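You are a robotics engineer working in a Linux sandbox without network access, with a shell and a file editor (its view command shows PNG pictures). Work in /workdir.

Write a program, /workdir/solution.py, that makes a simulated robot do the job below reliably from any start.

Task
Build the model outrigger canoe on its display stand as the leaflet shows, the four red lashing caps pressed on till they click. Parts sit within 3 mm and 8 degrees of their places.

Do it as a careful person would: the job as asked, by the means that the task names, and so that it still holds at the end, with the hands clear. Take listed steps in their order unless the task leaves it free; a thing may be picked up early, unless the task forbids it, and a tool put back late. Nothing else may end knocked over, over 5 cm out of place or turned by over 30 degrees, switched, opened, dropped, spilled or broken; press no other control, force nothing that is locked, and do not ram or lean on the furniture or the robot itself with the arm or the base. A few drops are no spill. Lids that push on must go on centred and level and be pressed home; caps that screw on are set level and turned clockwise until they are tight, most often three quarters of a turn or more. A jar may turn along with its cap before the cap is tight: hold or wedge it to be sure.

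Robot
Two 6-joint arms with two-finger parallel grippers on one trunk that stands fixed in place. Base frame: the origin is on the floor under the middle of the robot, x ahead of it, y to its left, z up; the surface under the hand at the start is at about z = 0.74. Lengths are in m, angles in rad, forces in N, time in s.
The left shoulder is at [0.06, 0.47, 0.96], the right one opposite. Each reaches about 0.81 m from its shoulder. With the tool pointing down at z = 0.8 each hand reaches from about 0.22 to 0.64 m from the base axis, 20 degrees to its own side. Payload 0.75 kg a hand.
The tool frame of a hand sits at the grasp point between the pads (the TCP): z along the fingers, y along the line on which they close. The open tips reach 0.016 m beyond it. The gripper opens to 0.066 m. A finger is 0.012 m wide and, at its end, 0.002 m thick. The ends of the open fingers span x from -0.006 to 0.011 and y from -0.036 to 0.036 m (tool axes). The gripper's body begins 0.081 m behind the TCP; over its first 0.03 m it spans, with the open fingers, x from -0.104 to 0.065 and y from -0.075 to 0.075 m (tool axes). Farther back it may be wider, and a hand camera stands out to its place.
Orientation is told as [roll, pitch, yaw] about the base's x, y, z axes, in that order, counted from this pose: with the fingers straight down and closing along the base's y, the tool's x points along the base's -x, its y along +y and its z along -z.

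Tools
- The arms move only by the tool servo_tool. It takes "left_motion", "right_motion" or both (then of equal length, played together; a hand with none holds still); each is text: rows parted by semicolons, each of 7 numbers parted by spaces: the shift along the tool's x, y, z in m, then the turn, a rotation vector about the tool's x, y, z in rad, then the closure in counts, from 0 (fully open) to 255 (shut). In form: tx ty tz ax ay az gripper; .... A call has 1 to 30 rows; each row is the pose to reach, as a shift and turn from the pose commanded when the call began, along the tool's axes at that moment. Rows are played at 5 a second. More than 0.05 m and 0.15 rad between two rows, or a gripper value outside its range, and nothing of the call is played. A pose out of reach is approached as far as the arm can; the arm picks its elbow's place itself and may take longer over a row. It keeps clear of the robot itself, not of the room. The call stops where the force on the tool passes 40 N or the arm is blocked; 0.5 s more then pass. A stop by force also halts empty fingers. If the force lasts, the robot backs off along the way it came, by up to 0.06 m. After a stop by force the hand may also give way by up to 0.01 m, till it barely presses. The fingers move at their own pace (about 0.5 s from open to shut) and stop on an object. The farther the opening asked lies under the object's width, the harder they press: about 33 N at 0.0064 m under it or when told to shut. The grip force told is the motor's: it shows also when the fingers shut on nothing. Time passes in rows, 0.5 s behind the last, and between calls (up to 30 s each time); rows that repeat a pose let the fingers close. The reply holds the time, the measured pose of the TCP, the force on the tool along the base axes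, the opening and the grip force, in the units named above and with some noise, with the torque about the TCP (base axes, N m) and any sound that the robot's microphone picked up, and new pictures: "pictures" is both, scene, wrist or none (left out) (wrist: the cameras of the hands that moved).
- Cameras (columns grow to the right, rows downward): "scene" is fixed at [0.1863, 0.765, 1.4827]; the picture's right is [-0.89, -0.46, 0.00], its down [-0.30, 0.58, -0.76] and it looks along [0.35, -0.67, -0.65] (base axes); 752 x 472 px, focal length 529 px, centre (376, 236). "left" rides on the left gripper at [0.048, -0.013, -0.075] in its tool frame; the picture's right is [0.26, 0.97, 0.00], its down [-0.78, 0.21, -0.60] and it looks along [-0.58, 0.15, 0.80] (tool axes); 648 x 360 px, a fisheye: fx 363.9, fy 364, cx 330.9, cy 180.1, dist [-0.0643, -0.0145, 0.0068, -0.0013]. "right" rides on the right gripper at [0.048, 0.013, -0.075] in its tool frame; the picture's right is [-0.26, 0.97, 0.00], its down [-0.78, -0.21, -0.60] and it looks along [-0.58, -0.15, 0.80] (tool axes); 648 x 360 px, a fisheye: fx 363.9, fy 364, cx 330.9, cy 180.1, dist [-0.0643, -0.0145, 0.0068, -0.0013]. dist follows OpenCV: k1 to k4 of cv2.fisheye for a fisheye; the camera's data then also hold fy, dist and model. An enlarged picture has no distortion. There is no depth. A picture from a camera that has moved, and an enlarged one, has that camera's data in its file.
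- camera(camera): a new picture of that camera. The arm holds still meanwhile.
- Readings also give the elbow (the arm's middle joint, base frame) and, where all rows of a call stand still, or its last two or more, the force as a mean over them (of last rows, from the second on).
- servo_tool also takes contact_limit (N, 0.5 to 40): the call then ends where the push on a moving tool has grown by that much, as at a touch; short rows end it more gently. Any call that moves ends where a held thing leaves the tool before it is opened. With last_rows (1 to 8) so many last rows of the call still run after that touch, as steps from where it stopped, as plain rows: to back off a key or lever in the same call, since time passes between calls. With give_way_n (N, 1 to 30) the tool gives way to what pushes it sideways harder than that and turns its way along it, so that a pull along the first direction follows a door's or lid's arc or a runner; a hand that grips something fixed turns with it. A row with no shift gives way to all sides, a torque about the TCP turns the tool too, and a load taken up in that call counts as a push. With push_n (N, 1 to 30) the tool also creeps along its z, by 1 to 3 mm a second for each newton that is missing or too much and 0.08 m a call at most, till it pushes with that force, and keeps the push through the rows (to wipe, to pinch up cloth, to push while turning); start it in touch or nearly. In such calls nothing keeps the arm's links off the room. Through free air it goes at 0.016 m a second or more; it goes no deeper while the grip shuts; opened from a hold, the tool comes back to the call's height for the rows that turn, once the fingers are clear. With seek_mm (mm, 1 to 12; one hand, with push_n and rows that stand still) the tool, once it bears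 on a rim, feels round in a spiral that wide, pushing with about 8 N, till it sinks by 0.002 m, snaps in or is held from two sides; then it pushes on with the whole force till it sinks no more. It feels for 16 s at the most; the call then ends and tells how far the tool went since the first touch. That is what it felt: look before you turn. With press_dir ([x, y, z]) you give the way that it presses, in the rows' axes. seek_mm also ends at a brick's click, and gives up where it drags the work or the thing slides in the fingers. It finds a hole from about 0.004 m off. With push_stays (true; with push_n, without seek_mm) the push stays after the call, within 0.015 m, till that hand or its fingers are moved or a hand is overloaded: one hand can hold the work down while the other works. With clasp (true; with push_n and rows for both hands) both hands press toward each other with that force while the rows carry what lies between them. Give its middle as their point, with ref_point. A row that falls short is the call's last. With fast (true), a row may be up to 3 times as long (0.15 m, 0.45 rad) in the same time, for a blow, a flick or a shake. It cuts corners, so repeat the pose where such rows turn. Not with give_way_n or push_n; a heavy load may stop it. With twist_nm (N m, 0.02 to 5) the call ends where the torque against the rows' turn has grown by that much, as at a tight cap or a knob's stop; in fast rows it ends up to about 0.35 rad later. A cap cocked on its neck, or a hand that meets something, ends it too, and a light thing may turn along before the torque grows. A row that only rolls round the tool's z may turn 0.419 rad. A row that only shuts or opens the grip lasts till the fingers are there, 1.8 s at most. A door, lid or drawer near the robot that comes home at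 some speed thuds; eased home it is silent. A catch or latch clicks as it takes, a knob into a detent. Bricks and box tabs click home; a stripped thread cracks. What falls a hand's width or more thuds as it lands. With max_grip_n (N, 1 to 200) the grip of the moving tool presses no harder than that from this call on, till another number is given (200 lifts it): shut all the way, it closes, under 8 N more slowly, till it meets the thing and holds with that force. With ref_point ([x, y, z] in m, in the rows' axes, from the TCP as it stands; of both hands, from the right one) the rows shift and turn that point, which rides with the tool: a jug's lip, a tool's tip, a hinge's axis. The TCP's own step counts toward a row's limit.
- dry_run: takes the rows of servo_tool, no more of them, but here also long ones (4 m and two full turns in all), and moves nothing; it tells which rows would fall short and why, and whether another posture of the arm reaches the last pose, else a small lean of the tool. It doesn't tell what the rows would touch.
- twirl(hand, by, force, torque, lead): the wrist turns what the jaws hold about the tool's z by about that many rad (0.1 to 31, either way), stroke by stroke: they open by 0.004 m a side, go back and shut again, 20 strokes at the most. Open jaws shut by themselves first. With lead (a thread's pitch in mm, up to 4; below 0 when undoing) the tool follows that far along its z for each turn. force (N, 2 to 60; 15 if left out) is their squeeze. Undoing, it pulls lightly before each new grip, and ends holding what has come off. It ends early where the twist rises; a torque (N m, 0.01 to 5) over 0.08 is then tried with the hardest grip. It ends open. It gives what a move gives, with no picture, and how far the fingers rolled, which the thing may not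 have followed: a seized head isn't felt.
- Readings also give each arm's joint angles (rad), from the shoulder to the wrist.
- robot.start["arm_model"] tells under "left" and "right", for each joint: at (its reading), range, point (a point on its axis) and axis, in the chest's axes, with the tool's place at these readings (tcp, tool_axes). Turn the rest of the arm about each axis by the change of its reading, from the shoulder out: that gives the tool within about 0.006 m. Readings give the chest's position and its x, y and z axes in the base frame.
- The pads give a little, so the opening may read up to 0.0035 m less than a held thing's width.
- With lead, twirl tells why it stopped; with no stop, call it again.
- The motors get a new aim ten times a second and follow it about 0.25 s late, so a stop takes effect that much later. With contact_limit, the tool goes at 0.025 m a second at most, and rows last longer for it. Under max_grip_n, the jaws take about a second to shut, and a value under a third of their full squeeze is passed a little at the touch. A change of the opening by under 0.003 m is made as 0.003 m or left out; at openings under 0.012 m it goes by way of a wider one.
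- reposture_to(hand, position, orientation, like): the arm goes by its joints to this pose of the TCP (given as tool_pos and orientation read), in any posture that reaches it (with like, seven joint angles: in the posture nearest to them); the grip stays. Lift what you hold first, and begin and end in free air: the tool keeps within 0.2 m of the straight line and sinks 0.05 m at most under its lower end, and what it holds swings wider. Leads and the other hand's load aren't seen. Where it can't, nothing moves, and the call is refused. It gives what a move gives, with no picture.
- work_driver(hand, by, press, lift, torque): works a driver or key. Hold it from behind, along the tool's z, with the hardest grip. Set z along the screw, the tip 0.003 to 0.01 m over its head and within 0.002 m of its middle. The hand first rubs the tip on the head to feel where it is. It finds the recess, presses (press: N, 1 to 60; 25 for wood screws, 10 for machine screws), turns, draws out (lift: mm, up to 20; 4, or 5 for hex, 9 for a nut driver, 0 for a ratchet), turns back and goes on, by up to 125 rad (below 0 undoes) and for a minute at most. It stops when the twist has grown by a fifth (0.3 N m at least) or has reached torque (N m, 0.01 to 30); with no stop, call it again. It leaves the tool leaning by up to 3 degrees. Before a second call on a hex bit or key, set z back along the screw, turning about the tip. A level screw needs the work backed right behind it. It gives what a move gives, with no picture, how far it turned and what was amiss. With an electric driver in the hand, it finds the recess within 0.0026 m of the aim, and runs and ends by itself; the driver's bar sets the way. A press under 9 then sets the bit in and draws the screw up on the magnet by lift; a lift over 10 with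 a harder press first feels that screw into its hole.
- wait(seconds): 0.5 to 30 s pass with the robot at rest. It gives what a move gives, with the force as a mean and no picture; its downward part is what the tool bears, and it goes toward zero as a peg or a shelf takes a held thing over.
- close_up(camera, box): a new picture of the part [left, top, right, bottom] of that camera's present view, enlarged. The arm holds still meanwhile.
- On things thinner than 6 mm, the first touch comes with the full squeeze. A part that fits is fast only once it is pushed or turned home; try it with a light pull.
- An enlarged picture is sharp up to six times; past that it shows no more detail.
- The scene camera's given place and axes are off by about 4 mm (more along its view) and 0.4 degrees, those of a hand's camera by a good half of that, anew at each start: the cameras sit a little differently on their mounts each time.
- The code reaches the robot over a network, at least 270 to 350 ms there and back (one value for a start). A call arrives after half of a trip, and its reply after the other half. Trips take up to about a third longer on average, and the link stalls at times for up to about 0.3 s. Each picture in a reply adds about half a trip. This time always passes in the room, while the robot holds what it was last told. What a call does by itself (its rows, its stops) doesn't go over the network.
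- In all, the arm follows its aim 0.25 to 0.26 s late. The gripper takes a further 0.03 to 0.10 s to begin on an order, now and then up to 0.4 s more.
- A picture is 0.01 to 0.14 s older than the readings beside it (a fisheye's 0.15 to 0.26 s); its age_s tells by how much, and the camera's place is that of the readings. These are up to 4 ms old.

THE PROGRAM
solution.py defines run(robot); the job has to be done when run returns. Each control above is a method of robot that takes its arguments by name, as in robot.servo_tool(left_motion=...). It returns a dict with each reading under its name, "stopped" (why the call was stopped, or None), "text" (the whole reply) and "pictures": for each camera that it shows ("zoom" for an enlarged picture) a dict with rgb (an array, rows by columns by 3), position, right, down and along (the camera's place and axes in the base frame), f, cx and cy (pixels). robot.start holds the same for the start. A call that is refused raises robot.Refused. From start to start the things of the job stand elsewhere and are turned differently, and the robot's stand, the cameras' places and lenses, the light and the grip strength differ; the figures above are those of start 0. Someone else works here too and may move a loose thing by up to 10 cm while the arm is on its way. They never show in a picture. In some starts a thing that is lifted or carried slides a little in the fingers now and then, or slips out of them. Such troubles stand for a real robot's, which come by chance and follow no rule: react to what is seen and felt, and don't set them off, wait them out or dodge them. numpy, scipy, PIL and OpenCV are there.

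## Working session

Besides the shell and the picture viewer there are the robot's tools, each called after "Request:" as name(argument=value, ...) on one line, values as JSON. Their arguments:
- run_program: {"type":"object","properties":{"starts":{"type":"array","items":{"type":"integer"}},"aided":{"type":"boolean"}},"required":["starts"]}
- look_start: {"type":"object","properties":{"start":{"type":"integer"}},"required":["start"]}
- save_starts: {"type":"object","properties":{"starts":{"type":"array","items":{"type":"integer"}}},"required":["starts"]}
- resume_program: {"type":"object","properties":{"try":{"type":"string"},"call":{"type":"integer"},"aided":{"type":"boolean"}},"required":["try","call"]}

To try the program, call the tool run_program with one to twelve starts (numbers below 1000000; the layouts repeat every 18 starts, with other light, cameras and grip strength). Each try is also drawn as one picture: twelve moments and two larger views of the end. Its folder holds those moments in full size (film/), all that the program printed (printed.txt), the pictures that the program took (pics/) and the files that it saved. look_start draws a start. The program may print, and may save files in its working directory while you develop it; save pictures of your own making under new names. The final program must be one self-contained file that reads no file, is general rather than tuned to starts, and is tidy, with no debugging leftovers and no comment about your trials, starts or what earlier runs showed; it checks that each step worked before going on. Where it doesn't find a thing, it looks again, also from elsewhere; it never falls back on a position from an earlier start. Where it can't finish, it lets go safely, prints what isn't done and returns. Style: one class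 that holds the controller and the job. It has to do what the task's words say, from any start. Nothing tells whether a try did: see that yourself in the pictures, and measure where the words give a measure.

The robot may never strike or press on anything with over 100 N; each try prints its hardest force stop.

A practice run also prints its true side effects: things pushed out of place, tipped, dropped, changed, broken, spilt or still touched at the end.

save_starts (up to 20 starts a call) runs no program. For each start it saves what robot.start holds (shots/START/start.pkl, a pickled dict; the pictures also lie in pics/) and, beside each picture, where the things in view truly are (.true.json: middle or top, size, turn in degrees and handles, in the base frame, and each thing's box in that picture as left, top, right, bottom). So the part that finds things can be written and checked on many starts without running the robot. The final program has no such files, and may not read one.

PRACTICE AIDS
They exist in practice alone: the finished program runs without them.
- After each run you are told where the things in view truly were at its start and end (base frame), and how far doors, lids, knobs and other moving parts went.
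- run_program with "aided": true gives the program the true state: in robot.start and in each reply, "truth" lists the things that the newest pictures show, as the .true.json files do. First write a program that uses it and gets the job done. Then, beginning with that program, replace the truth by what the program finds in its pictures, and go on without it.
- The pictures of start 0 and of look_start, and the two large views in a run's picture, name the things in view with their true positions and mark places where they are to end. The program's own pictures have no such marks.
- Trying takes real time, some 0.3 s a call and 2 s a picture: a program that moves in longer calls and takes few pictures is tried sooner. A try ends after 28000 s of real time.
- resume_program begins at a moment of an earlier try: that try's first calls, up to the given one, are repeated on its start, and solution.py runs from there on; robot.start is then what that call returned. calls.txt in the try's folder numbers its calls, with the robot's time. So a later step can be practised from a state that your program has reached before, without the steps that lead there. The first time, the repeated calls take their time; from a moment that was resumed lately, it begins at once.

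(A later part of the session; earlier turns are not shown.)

View /workdir/v/all0.png

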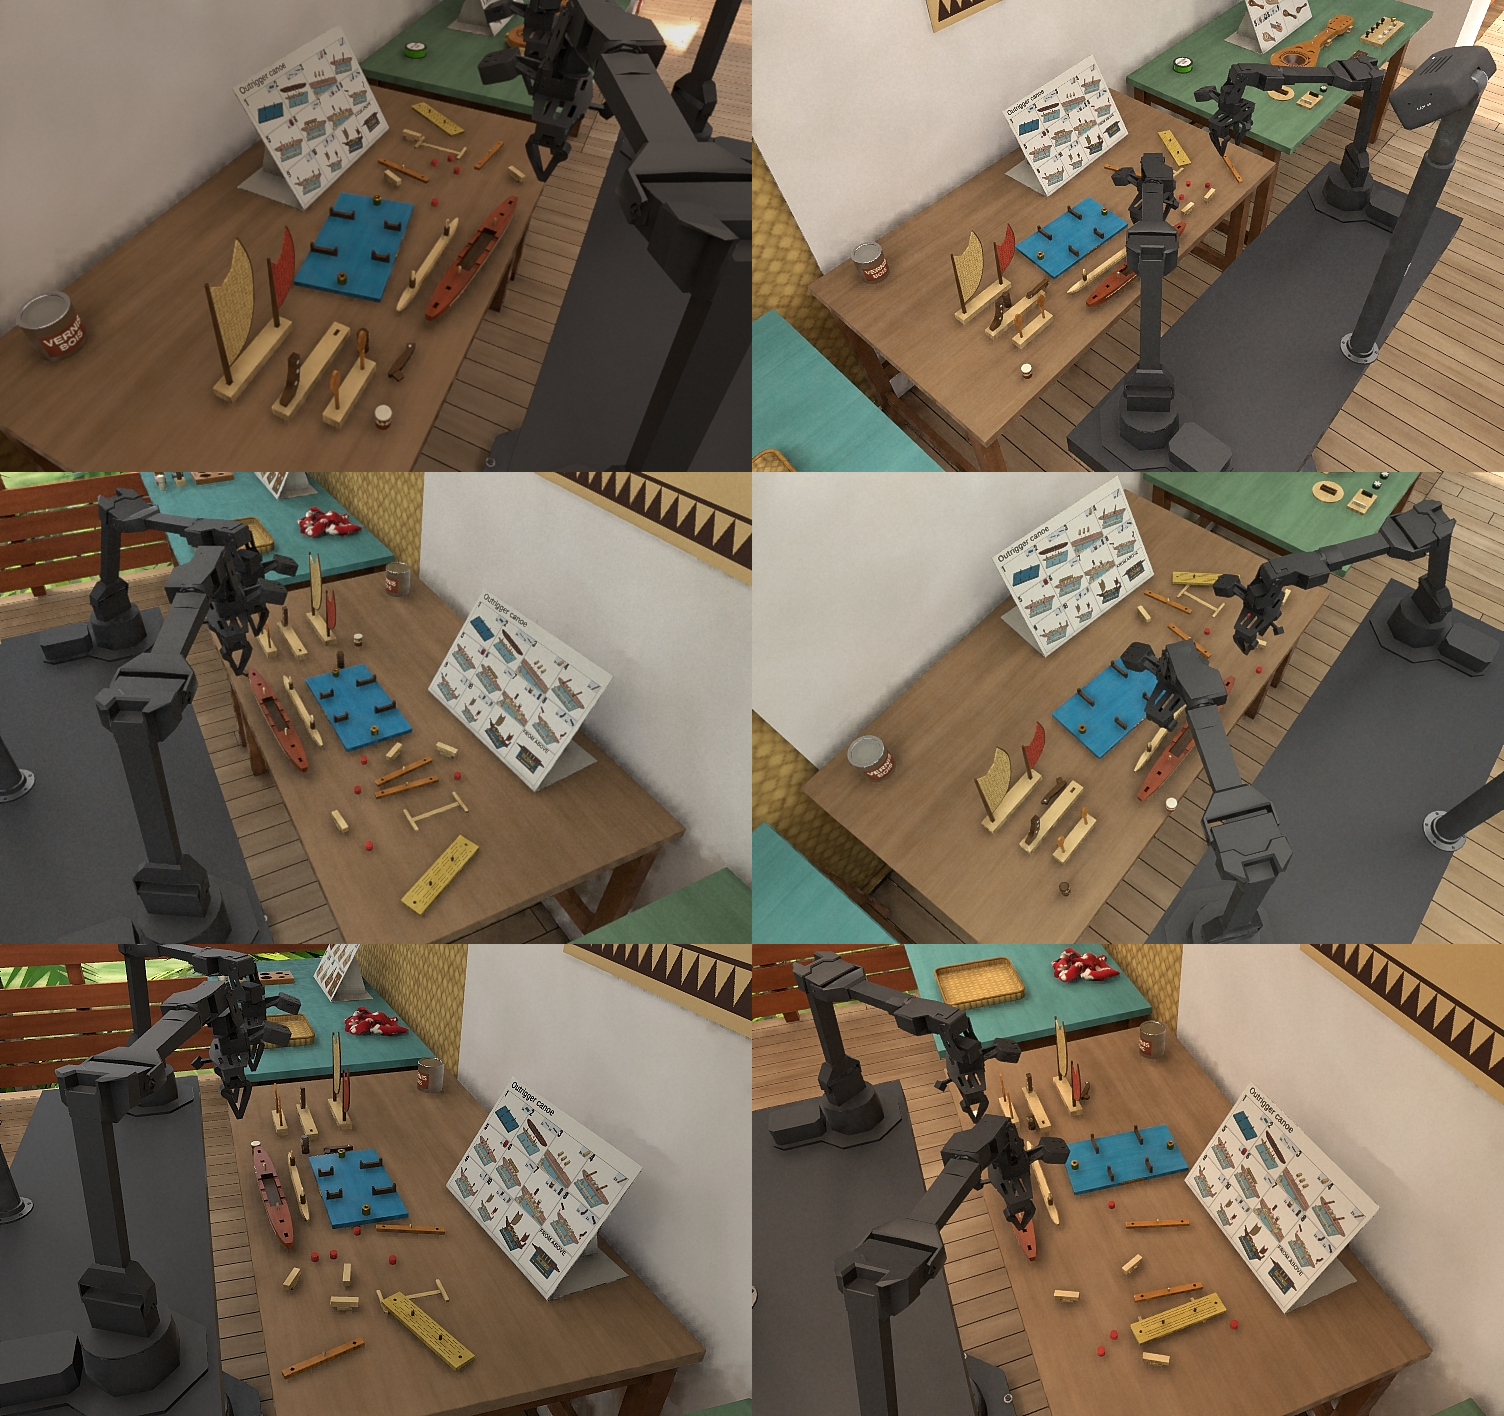

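View /workdir/v/all1.png

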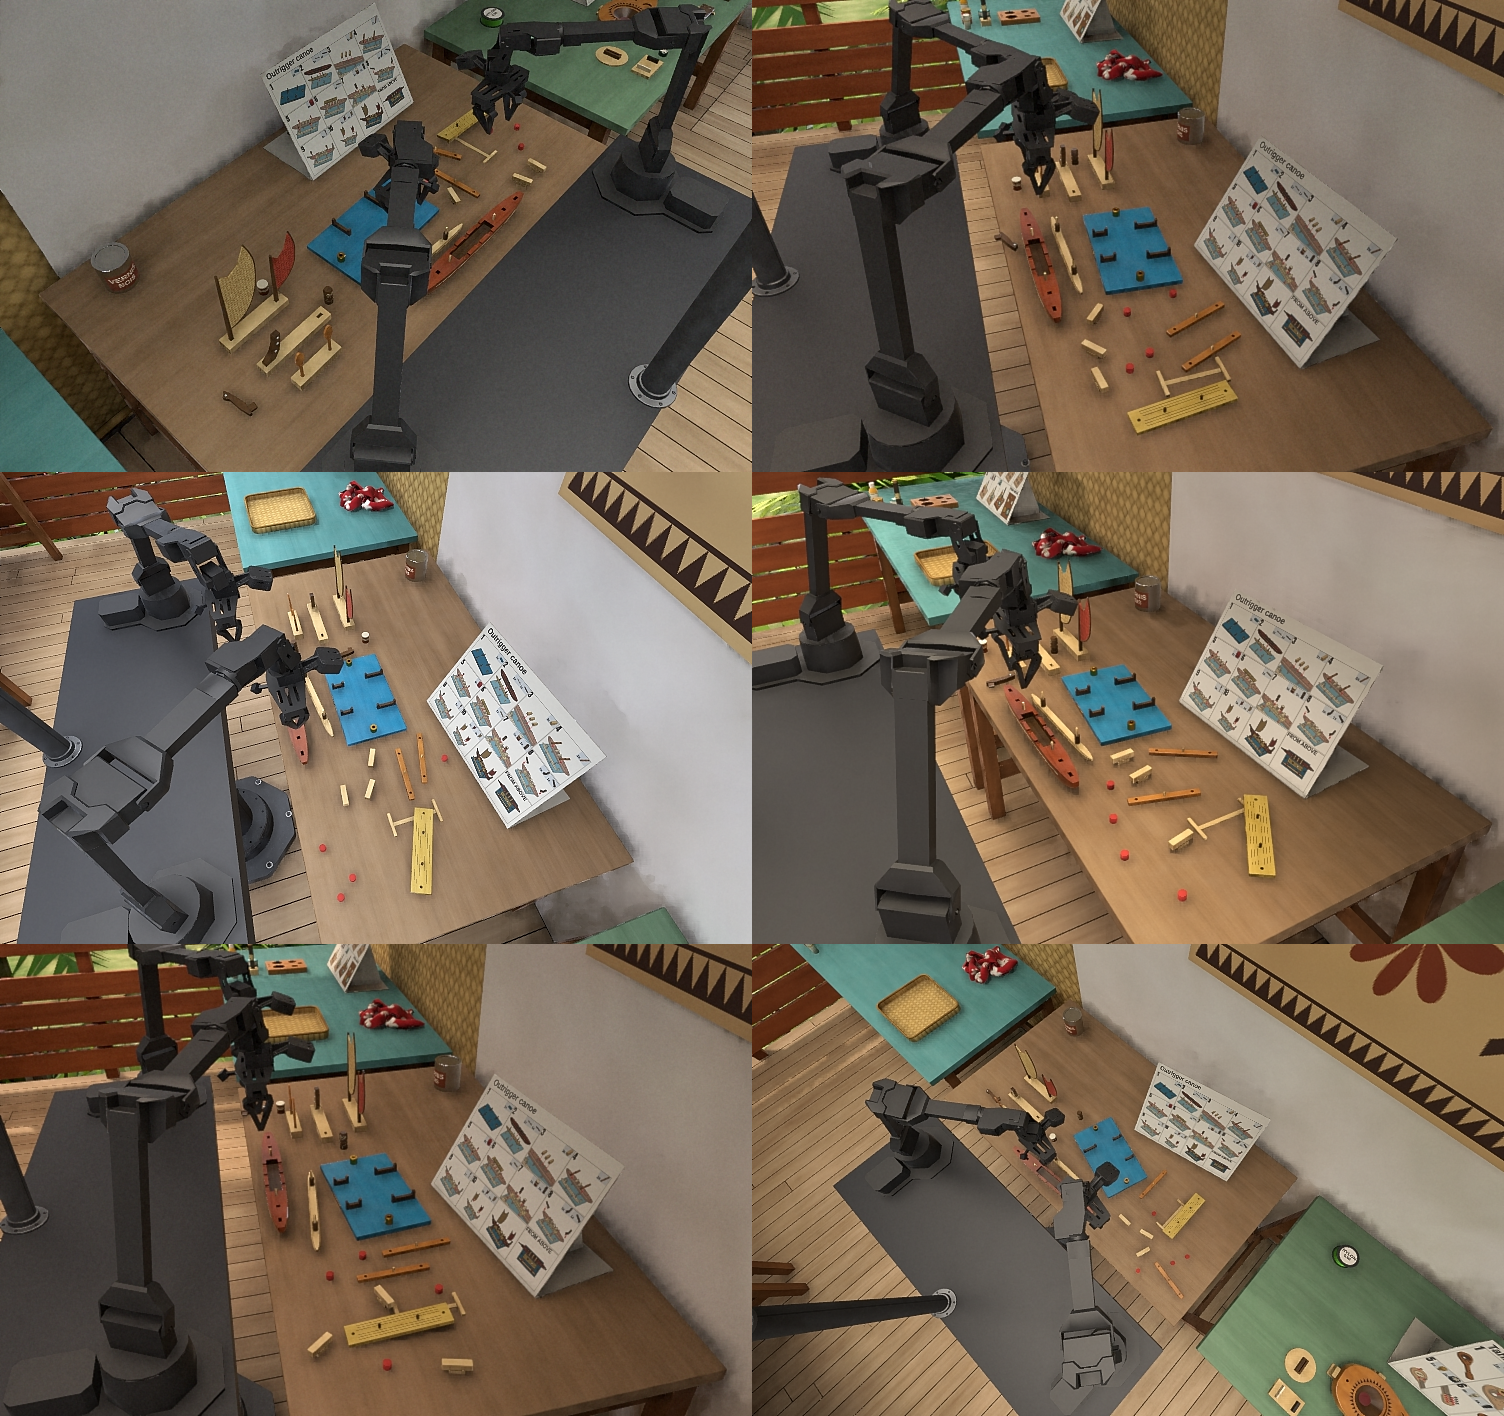

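View /workdir/v/all2.png

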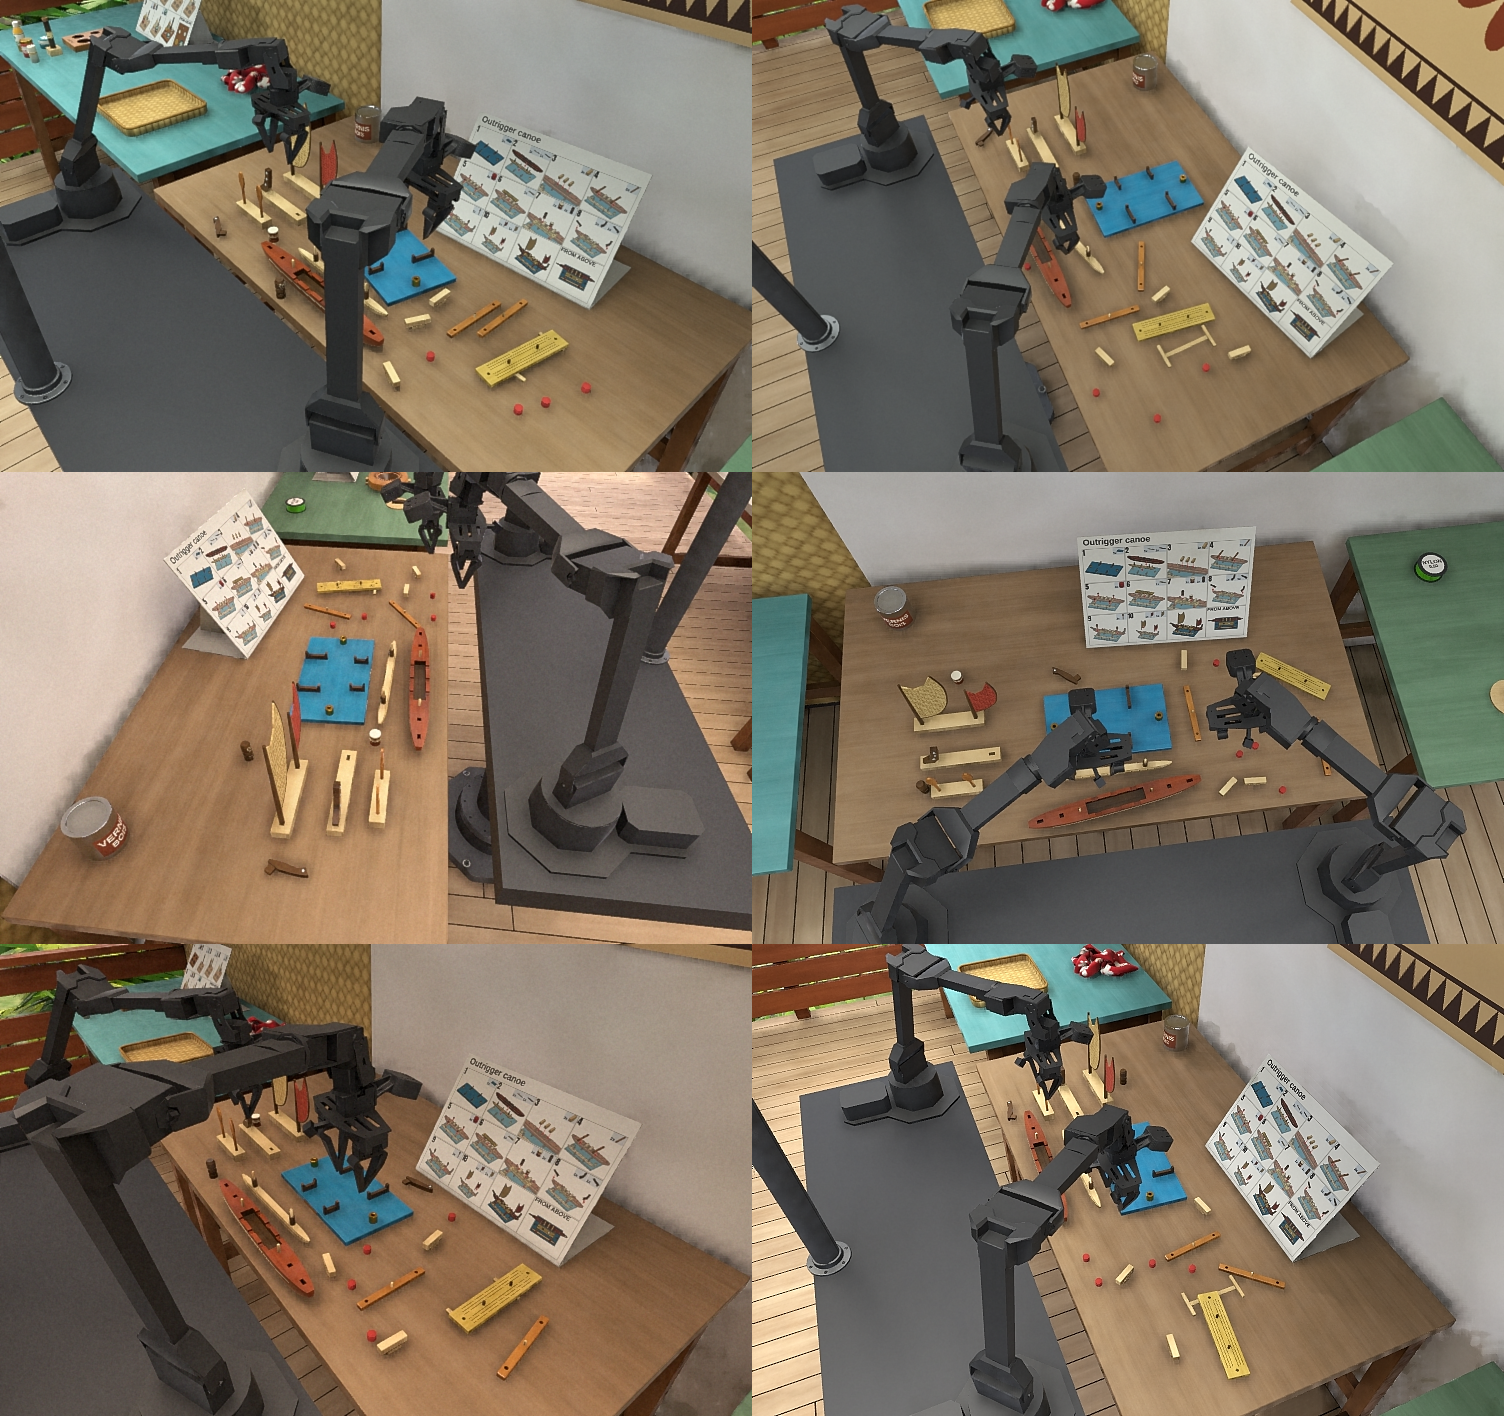

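Request:
look_start(start=1)

```text
t: 0.0
left_tool_pos: [0.3401, 0.0967, 0.9836]
left_orientation: [0.012, 0.009, -0.002]
left_contact_force: [-1.1, 0.1, 0.6]
left_ft_torque: [-0.03, 0.02, 0.01]
left_grip_width: 0.066
left_finger_force: 0.1
left_joint angles: [0.927, 0.4, 0.0, 1.272, 0.002, 1.485, 0.925]
left_elbow: [0.163, 0.3329, 1.2132]
right_tool_pos: [0.3076, -0.1763, 1.0874]
right_orientation: [-0.007, 0.002, 0.0]
right_contact_force: [-0.1, 0.0, -0.3]
right_ft_torque: [0.0, 0.01, -0.02]
right_grip_width: 0.066
right_finger_force: 0.1
right_joint angles: [0.873, 0.094, 0.0, 1.363, -0.003, 1.691, 0.871]
right_elbow: [0.1161, -0.4029, 1.2532]
chest position: [0.0001, -0.0001, 0.96]
chest axes: [[1.0, 0.0, 0.0], [0.0, 1.0, 0.0], [0.0, 0.0, 1.0]]
pictures: runs/002_start1/pics/000_scene.png, runs/002_start1/pics/000_right.png, runs/002_start1/pics/000_left.png
```

```bash
cd /workdir; cat > solution.py <<'EOF'
import numpy as np
from PIL import Image
def run(robot):
    print(robot.start.get("truth"))
    # leaflet box in start 15's scene: x 325..505, y 55..178
    boxes=[[320,50,510,180]]
    for r in range(2):
        for c in range(2):
            boxes.append([322+c*88,62+r*55,322+c*88+100,62+r*55+63])
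    for b in boxes:
        r=robot.close_up(camera="scene",box=b)
        print(r["text"]); print({k:(v.shape if k=='rgb' else v) for k,v in r["pictures"]["zoom"].items()})
EOF
```

```text
(no output)
```

Request:
run_program(starts=[15], aided=true)

```text
start 15: the program ran to its end; ended at 3 s after 5 calls; force stops 0; side effects: none; picture: runs/003_start15/film.png
truly, at the start (base frame, m): canoe display stand middle [0.511, -0.008, 0.758], turned -91.0 degrees; canoe hull middle [0.303, -0.005, 0.769], turned 98.0 degrees; outrigger float middle [0.386, 0.0, 0.769], turned -90.0 degrees; outrigger boom middle [0.51, -0.221, 0.749], turned -88.0 degrees; outrigger boom middle [0.384, -0.52, 0.749], turned -92.0 degrees; canoe seat middle [0.653, -0.223, 0.751], turned 81.0 degrees; canoe seat middle [0.315, -0.338, 0.751], turned 176.0 degrees; canoe seat middle [0.309, -0.272, 0.751], turned 40.0 degrees; bamboo platform middle [0.579, -0.491, 0.749], turned -127.0 degrees; tiki figure middle [0.397, 0.438, 0.764], turned 91.0 degrees; little drum middle [0.676, 0.353, 0.755], turned 53.0 degrees; carved prow middle [0.655, 0.081, 0.746], turned -145.0 degrees; tall stern post middle [0.46, 0.412, 0.791], turned -90.0 degrees; paddle middle [0.385, 0.4, 0.799], turned -90.0 degrees; paddle middle [0.385, 0.32, 0.799], turned -90.0 degrees; large beige sail middle [0.56, 0.393, 0.873], turned -90.0 degrees
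truly, at the end (base frame, m): canoe display stand middle [0.511, -0.008, 0.758], turned -91.0 degrees; canoe hull middle [0.303, -0.005, 0.769], turned 98.0 degrees; outrigger float middle [0.386, 0.0, 0.769], turned -90.0 degrees; outrigger boom middle [0.51, -0.221, 0.749], turned -88.0 degrees; outrigger boom middle [0.384, -0.52, 0.749], turned -92.0 degrees; canoe seat middle [0.653, -0.223, 0.751], turned 81.0 degrees; canoe seat middle [0.315, -0.338, 0.751], turned 176.0 degrees; canoe seat middle [0.309, -0.272, 0.751], turned 40.0 degrees; bamboo platform middle [0.579, -0.491, 0.749], turned -127.0 degrees; tiki figure middle [0.397, 0.438, 0.764], turned 91.0 degrees; little drum middle [0.676, 0.353, 0.755], turned 53.0 degrees; carved prow middle [0.655, 0.081, 0.746], turned -145.0 degrees; tall stern post middle [0.46, 0.412, 0.791], turned -90.0 degrees; paddle middle [0.385, 0.4, 0.799], turned -90.0 degrees; paddle middle [0.385, 0.32, 0.799], turned -90.0 degrees; large beige sail middle [0.56, 0.393, 0.873], turned -90.0 degrees
ntre': [0.397, 0.438, 0.764], 'size': [0.021, 0.021, 0.048], 'yaw': 91.0, 'tilt': 0, 'foot_top_z': [0.74, 0.788]}, {'name': 'little drum', 'centre': [0.676, 0.353, 0.755], 'size': [0.024, 0.024, 0.03], 'yaw': 53.0, 'tilt': 0, 'foot_top_z': [0.74, 0.77]}, {'name': 'carved prow', 'centre': [0.655, 0.081, 0.746], 'size': [0.078, 0.012, 0.046], 'yaw': -145.0, 'tilt': 90, 'foot_top_z': [0.74, 0.752]}, {'name': 'tall stern post', 'centre': [0.46, 0.412, 0.791], 'size': [0.048, 0.012, 0.092], 'yaw': -90.0, 'tilt': 2, 'foot_top_z': [0.744, 0.838]}, {'name': 'paddle', 'centre': [0.385, 0.4, 0.799], 'size': [0.022, 0.007, 0.11], 'yaw': -90.0, 'tilt': 0, 'foot_top_z': [0.744, 0.854]}, {'name': 'paddle', 'centre': [0.385, 0.32, 0.799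], 'size': [0.022, 0.007, 0.11], 'yaw': -90.0, 'tilt': 0, 'foot_top_z': [0.744, 0.854]}, {'name': 'large beige sail', 'centre': [0.56, 0.393, 0.873], 'size': [0.094, 0.011, 0.26], 'yaw': -90.0, 'tilt': 3, 'foot_top_z': [0.741, 1.005]}]
3.63 times; it has an f, cx and cy of its own
{'position': array([-0.0884,  0.0235,  2.2275]), 'right': array([-0.1281, -0.9918,  0.    ]), 'down': array([-0.9139,  0.118 , -0.3885]), 'along': array([ 0.3853, -0.0498, -0.9214]), 'f': 2354.2, 'cx': 234.4, 'cy': 675.3, 'age_s': 0.014, 'rgb': (472, 752, 3)}
7.49 times; it has an f, cx and cy of its own
{'position': array([-0.0884,  0.0235,  2.2275]), 'right': array([-0.1281, -0.9918,  0.    ]), 'down': array([-0.9139,  0.118 , -0.3885]), 'along': array([ 0.3853, -0.0498, -0.9214]), 'f': 4857.9, 'cx': 406.0, 'cy': 1303.6, 'age_s': 0.033, 'rgb': (472, 752, 3)}
7.49 times; it has an f, cx and cy of its own
{'position': array([-0.0884,  0.0235,  2.2275]), 'right': array([-0.1281, -0.9918,  0.    ]), 'down': array([-0.9139,  0.118 , -0.3885]), 'along': array([ 0.3853, -0.0498, -0.9214]), 'f': 4857.9, 'cx': -253.3, 'cy': 1303.6, 'age_s': 0.02, 'rgb': (472, 752, 3)}
7.49 times; it has an f, cx and cy of its own
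{'position': array([-0.0884,  0.0235,  2.2275]), 'right': array([-0.1281, -0.9918,  0.    ]), 'down': array([-0.9139,  0.118 , -0.3885]), 'along': array([ 0.3853, -0.0498, -0.9214]), 'f': 4857.9, 'cx': 406.0, 'cy': 891.6, 'age_s': 0.016, 'rgb': (472, 752, 3)}
7.49 times; it has an f, cx and cy of its own
{'position': array([-0.0884,  0.0235,  2.2275]), 'right': array([-0.1281, -0.9918,  0.    ]), 'down': array([-0.9139,  0.118 , -0.3885]), 'along': array([ 0.3853, -0.0498, -0.9214]), 'f': 4857.9, 'cx': -253.3, 'cy': 891.6, 'age_s': 0.022, 'rgb': (472, 752, 3)}
```

```bash
cd /workdir; ls -R runs/003_start15; cat runs/003_start15/calls.txt; python3 -c "
from PIL import Image
import glob
fs=sorted(glob.glob('runs/003_start15/pics/*zoom*.png'))
print(fs)
W=Image.new('RGB',(752*2,472*2))
for i,f in enumerate(fs[1:]): W.paste(Image.open(f),((i%2)*752,(i//2)*472))
W.save('v/leaf.png')
"
```

```text
runs/003_start15:
calls.txt
film
film.png
pics
printed.txt
solution.py

runs/003_start15/film:
00_0s.png
01_0s.png
02_0s.png
03_0s.png
04_0s.png
05_0s.png
06_3s.png
07_3s.png
08_3s.png
09_3s.png
10_3s.png
11_3s.png

runs/003_start15/pics:
000_left.json
000_left.png
000_right.json
000_right.png
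000_scene.json
000_scene.png
001_zoom.json
001_zoom.png
002_zoom.json
002_zoom.png
003_zoom.json
003_zoom.png
004_zoom.json
004_zoom.png
005_zoom.json
005_zoom.png
1 0.2 s close_up
2 0.7 s close_up
3 1.2 s close_up
4 1.8 s close_up
5 2.3 s close_up
['runs/003_start15/pics/001_zoom.png', 'runs/003_start15/pics/002_zoom.png', 'runs/003_start15/pics/003_zoom.png', 'runs/003_start15/pics/004_zoom.png', 'runs/003_start15/pics/005_zoom.png']
```

View /workdir/v/leaf.png

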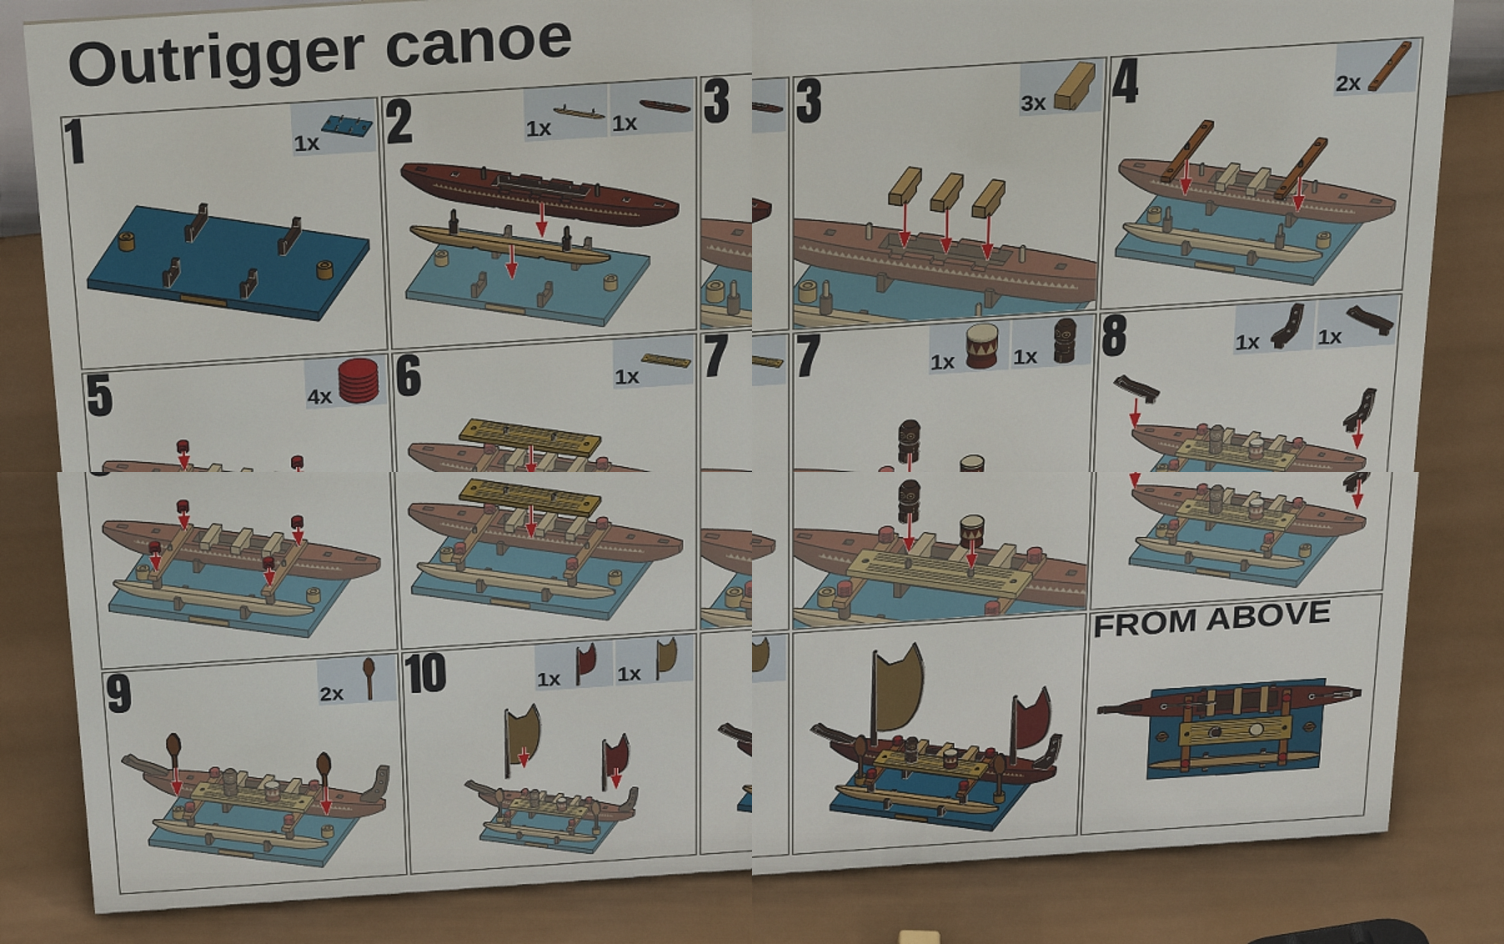

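View /workdir/runs/003_start15/film.png

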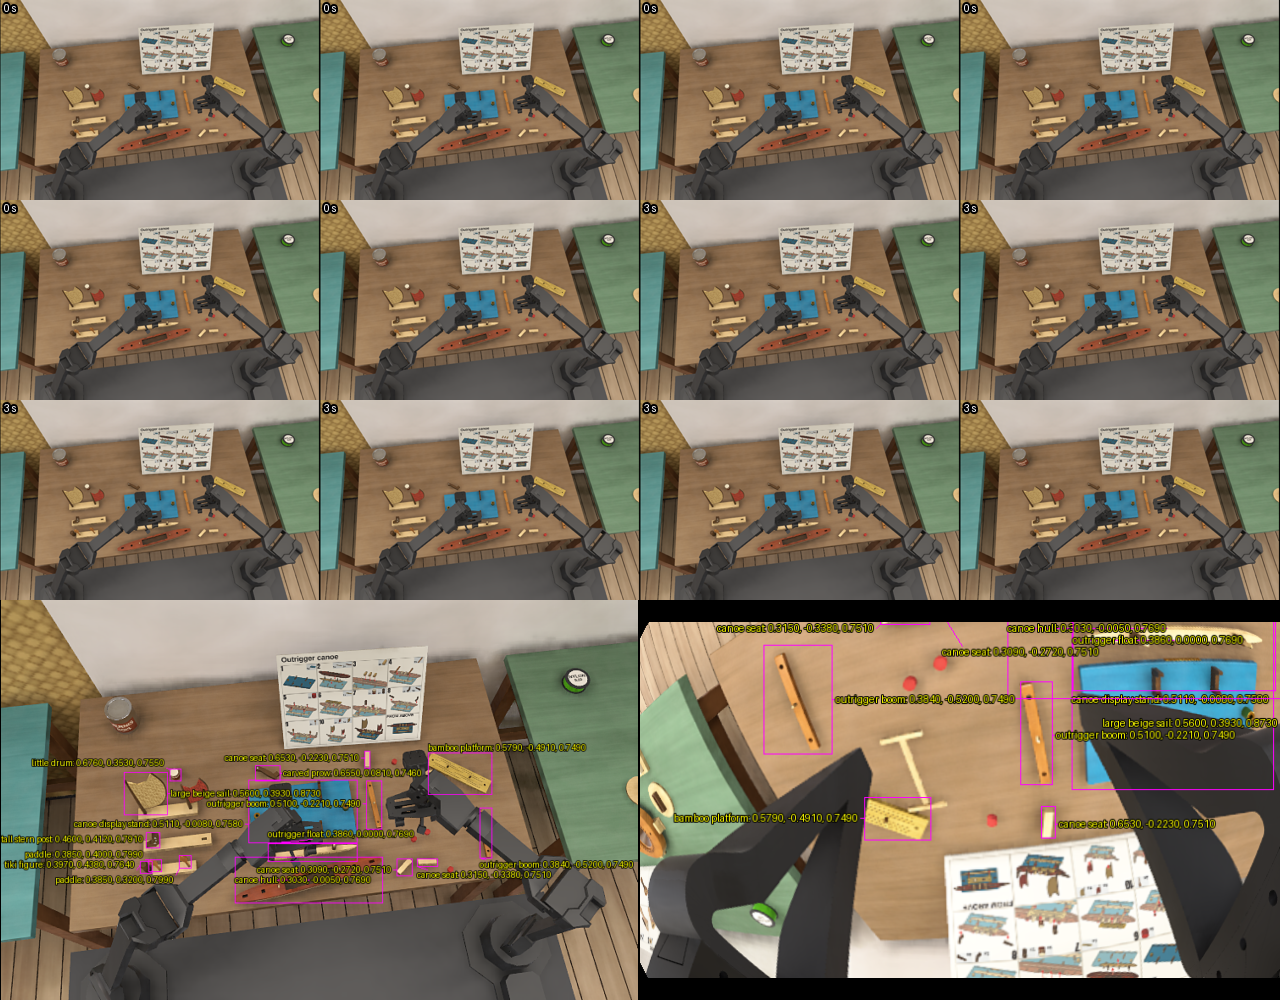

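```bash
cd /workdir; which gcc g++ cc clang rustc; pip list 2>/dev/null; lscpu | egrep "Model name|Flags" | cut -c1-900; df -h /workdir /tmp
cat > solution.py <<'EOF'
import numpy as np, os, time
from scipy.spatial.transform import Rotation as Rot
R0=np.diag([-1.,1,-1])
def run(robot):
    print(os.getcwd(), os.cpu_count())
    def show(r,tag):
        print('==',tag, r['stopped'], r['t'], r['right_tool_pos'], r['right_orientation'], r['right_contact_force'], r['right_grip_width'], r['right_joint angles'])
    show(robot.start,'start')
    t=time.time()
    r=robot.dry_run(right_motion="0 0 0.1 0 0 0 0; -0.6 0 0.1 0 0 0 0"); print(r)
    r=robot.servo_tool(right_motion="0 0 0 0 0 0 0"); print(r['text']); print(r.keys()); show(r,'still')
    rows="; ".join(f"{-0.02*i} 0 {0.02*i} 0 0 0 0" for i in range(1,7))
    r=robot.servo_tool(right_motion=rows); show(r,'move')
    print(time.time()-t)
    r=robot.wait(seconds=1); show(r,'wait'); print(r['text'])
    for i in range(8):
        r=robot.servo_tool(right_motion="0.001 0 0 0 0 0 0"); show(r,'x+1')
    for i in range(8):
        r=robot.servo_tool(right_motion="-0.001 0 0 0 0 0 0"); show(r,'x-1')
    for i in range(8):
        r=robot.servo_tool(right_motion="0 0.001 0 0 0 0 0"); show(r,'y+1')
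    for i in range(8):
        r=robot.servo_tool(right_motion="0 -0.001 0 0 0 0 0"); show(r,'y-1')
    for i in range(8):
        r=robot.servo_tool(right_motion="0 0 0.001 0 0 0 0"); show(r,'z+1')
    for i in range(12):
        r=robot.servo_tool(right_motion="0 0 -0.001 0 0 0 0"); show(r,'z-1')
    print(time.time()-t)
    r=robot.servo_tool(right_motion="0 0 0 0 0 0 255;0 0 0 0 0 0 255",pictures="wrist"); show(r,'shut'); print(r['text'])
    print(time.time()-t)
    r=robot.camera(camera="right"); print(r['text']); print(r.keys())
    print(time.time()-t)
    r=robot.close_up(camera="right",box=[230,130,430,240]); print(r['text']); print({k:(v.shape if k=='rgb' else v) for k,v in r["pictures"]["zoom"].items()})
    print(time.time()-t)
    r=robot.close_up(camera="right",box=[0,0,648,360]); print(r['text']); print({k:(v.shape if k=='rgb' else v) for k,v in r["pictures"]["zoom"].items()})
    print(time.time()-t)
EOF
```

```text
Filesystem      Size  Used Avail Use% Mounted on
/dev/vda        252G  1.4G   80G   2% /
/dev/vda        252G  1.4G   80G   2% /which: no gcc in (/usr/local/sbin:/usr/local/bin:/usr/sbin:/usr/bin:/sbin:/bin)
which: no g++ in (/usr/local/sbin:/usr/local/bin:/usr/sbin:/usr/bin:/sbin:/bin)
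which: no cc in (/usr/local/sbin:/usr/local/bin:/usr/sbin:/usr/bin:/sbin:/bin)
which: no clang in (/usr/local/sbin:/usr/local/bin:/usr/sbin:/usr/bin:/sbin:/bin)
which: no rustc in (/usr/local/sbin:/usr/local/bin:/usr/sbin:/usr/bin:/sbin:/bin)
bash: lscpu: command not found
```

Request:
run_program(starts=[0], aided=true)

```text
start 0: the program ran to its end; ended at 62 s after 60 calls; force stops 0; side effects: none; picture: runs/004_start0/film.png
truly, at the start (base frame, m): canoe display stand middle [0.597, 0.037, 0.758], turned -78.0 degrees; canoe hull middle [0.36, -0.023, 0.769], turned -95.0 degrees; outrigger float middle [0.438, 0.028, 0.769], turned -91.0 degrees; outrigger boom middle [0.458, -0.419, 0.749], turned 173.0 degrees; outrigger boom middle [0.627, -0.251, 0.749], turned -101.0 degrees; canoe seat middle [0.63, -0.196, 0.751], turned 64.0 degrees; canoe seat middle [0.368, -0.351, 0.751], turned 56.0 degrees; canoe seat middle [0.672, -0.402, 0.751], turned -95.0 degrees; bamboo platform middle [0.652, -0.534, 0.749], turned -31.0 degrees; tiki figure middle [0.46, 0.272, 0.764], turned -43.0 degrees; little drum middle [0.367, 0.38, 0.755], turned 145.0 degrees; carved prow middle [0.384, 0.266, 0.746], turned 66.0 degrees; tall stern post middle [0.51, 0.412, 0.791], turned -90.0 degrees; paddle middle [0.435, 0.4, 0.799], turned -90.0 degrees; paddle middle [0.435, 0.32, 0.799], turned -90.0 degrees; large beige sail middle [0.61, 0.393, 0.873], turned -90.0 degrees
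truly, at the end (base frame, m): canoe display stand middle [0.597, 0.037, 0.758], turned -78.0 degrees; canoe hull middle [0.36, -0.023, 0.769], turned -95.0 degrees; outrigger float middle [0.438, 0.028, 0.769], turned -91.0 degrees; outrigger boom middle [0.458, -0.419, 0.749], turned 173.0 degrees; outrigger boom middle [0.627, -0.251, 0.749], turned -101.0 degrees; canoe seat middle [0.63, -0.196, 0.751], turned 64.0 degrees; canoe seat middle [0.368, -0.351, 0.751], turned 56.0 degrees; canoe seat middle [0.672, -0.402, 0.751], turned -95.0 degrees; bamboo platform middle [0.652, -0.534, 0.749], turned -31.0 degrees; tiki figure middle [0.46, 0.272, 0.764], turned -43.0 degrees; little drum middle [0.367, 0.38, 0.755], turned 145.0 degrees; carved prow middle [0.384, 0.266, 0.746], turned 66.0 degrees; tall stern post middle [0.51, 0.412, 0.791], turned -90.0 degrees; paddle middle [0.435, 0.4, 0.799], turned -90.0 degrees; paddle middle [0.435, 0.32, 0.799], turned -90.0 degrees; large beige sail middle [0.61, 0.393, 0.873], turned -90.0 degrees
1.354, -0.003, 1.34, 0.536]
== z-1 None 54.8 [0.4685, -0.2282, 0.9255] [-0.018, 0.021, 0.0] [-10.5, -5.0, -6.2] 0.0661 [0.536, 0.473, 0.0, 1.351, -0.003, 1.346, 0.536]
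== z-1 None 56.0 [0.4684, -0.2283, 0.9259] [-0.018, 0.021, 0.0] [-9.5, -5.9, -5.5] 0.0661 [0.536, 0.473, 0.0, 1.349, -0.003, 1.347, 0.536]
== z-1 None 57.0 [0.4686, -0.2283, 0.9266] [-0.018, 0.023, 0.0] [-10.2, -6.6, -6.0] 0.0661 [0.536, 0.471, 0.0, 1.347, -0.003, 1.351, 0.536]
== z-1 None 58.0 [0.4685, -0.2283, 0.927] [-0.019, 0.022, 0.0] [-8.1, -4.8, -4.6] 0.0661 [0.536, 0.471, 0.0, 1.347, -0.003, 1.353, 0.536]
== z-1 None 59.0 [0.468, -0.2286, 0.9279] [-0.019, 0.024, 0.0] [-8.8, -4.8, -7.6] 0.0661 [0.536, 0.471, 0.0, 1.344, -0.003, 1.356, 0.536]
35.675766468048096
== shut None 60.8 [0.4685, -0.2282, 0.9284] [-0.016, 0.023, 0.002] [-6.1, -3.2, -4.2] 0.0 [0.536, 0.471, 0.0, 1.342, -0.002, 1.356, 0.534]
t: 60.8
left_tool_pos: [0.2671, 0.1136, 1.0913]
left_orientation: [0.014, 0.007, -0.002]
left_contact_force: [-0.2, -0.1, 0.2]
left_mean force: [-0.22, 0.1, -0.35]
left_ft_torque: [-0.03, -0.01, 0.02]
left_grip_width: 0.0661
left_finger_force: 0.0
left_joint angles: [1.044, 0.206, 0.0, 1.199, 0.0, 1.752, 1.042]
left_elbow: [0.1201, 0.367, 1.2421]
right_tool_pos: [0.4685, -0.2282, 0.9284]
right_orientation: [-0.016, 0.023, 0.002]
right_contact_force: [-6.1, -3.2, -4.2]
right_mean force: [-7.1, -4.04, -5.56]
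right_ft_torque: [0.22, -0.24, 0.0]
right_grip_width: 0.0
right_finger_force: 25.6
right_joint angles: [0.536, 0.471, 0.0, 1.342, -0.002, 1.356, 0.534]
right_elbow: [0.2229, -0.3729, 1.2001]
right joints allow a turn about the tool's z of: [2.443, -3.491]
chest position: [-0.0, 0.0, 0.9601]
chest axes: [[1.0, 0.0, 0.0], [0.0, 1.0, 0.0], [0.0, 0.0, 1.0]]
37.53807187080383
taken
dict_keys(['stopped', 'text', 'taken', 'truth', 'pictures'])
38.50510573387146
3.11 times; it has an f, cx and cy of its own
{'position': array([ 0.4239, -0.2138,  1.0048]), 'right': array([ 0.2535,  0.9671, -0.0204]), 'down': array([ 0.7902, -0.1949,  0.581 ]), 'along': array([ 0.5579, -0.1634, -0.8136]), 'f': 1130.5, 'cx': 327.1, 'cy': 307.7, 'age_s': 0.212, 'rgb': (648, 648, 3)}
39.46715569496155
0.42 times; it has an f, cx and cy of its own
{'position': array([ 0.4239, -0.2138,  1.0049]), 'right': array([ 0.2535,  0.9671, -0.0202]), 'down': array([ 0.7901, -0.195 ,  0.5812]), 'along': array([ 0.5581, -0.1633, -0.8135]), 'f': 151.1, 'cx': 323.8, 'cy': 323.8, 'age_s': 0.217, 'rgb': (648, 648, 3)}
40.465839862823486
```

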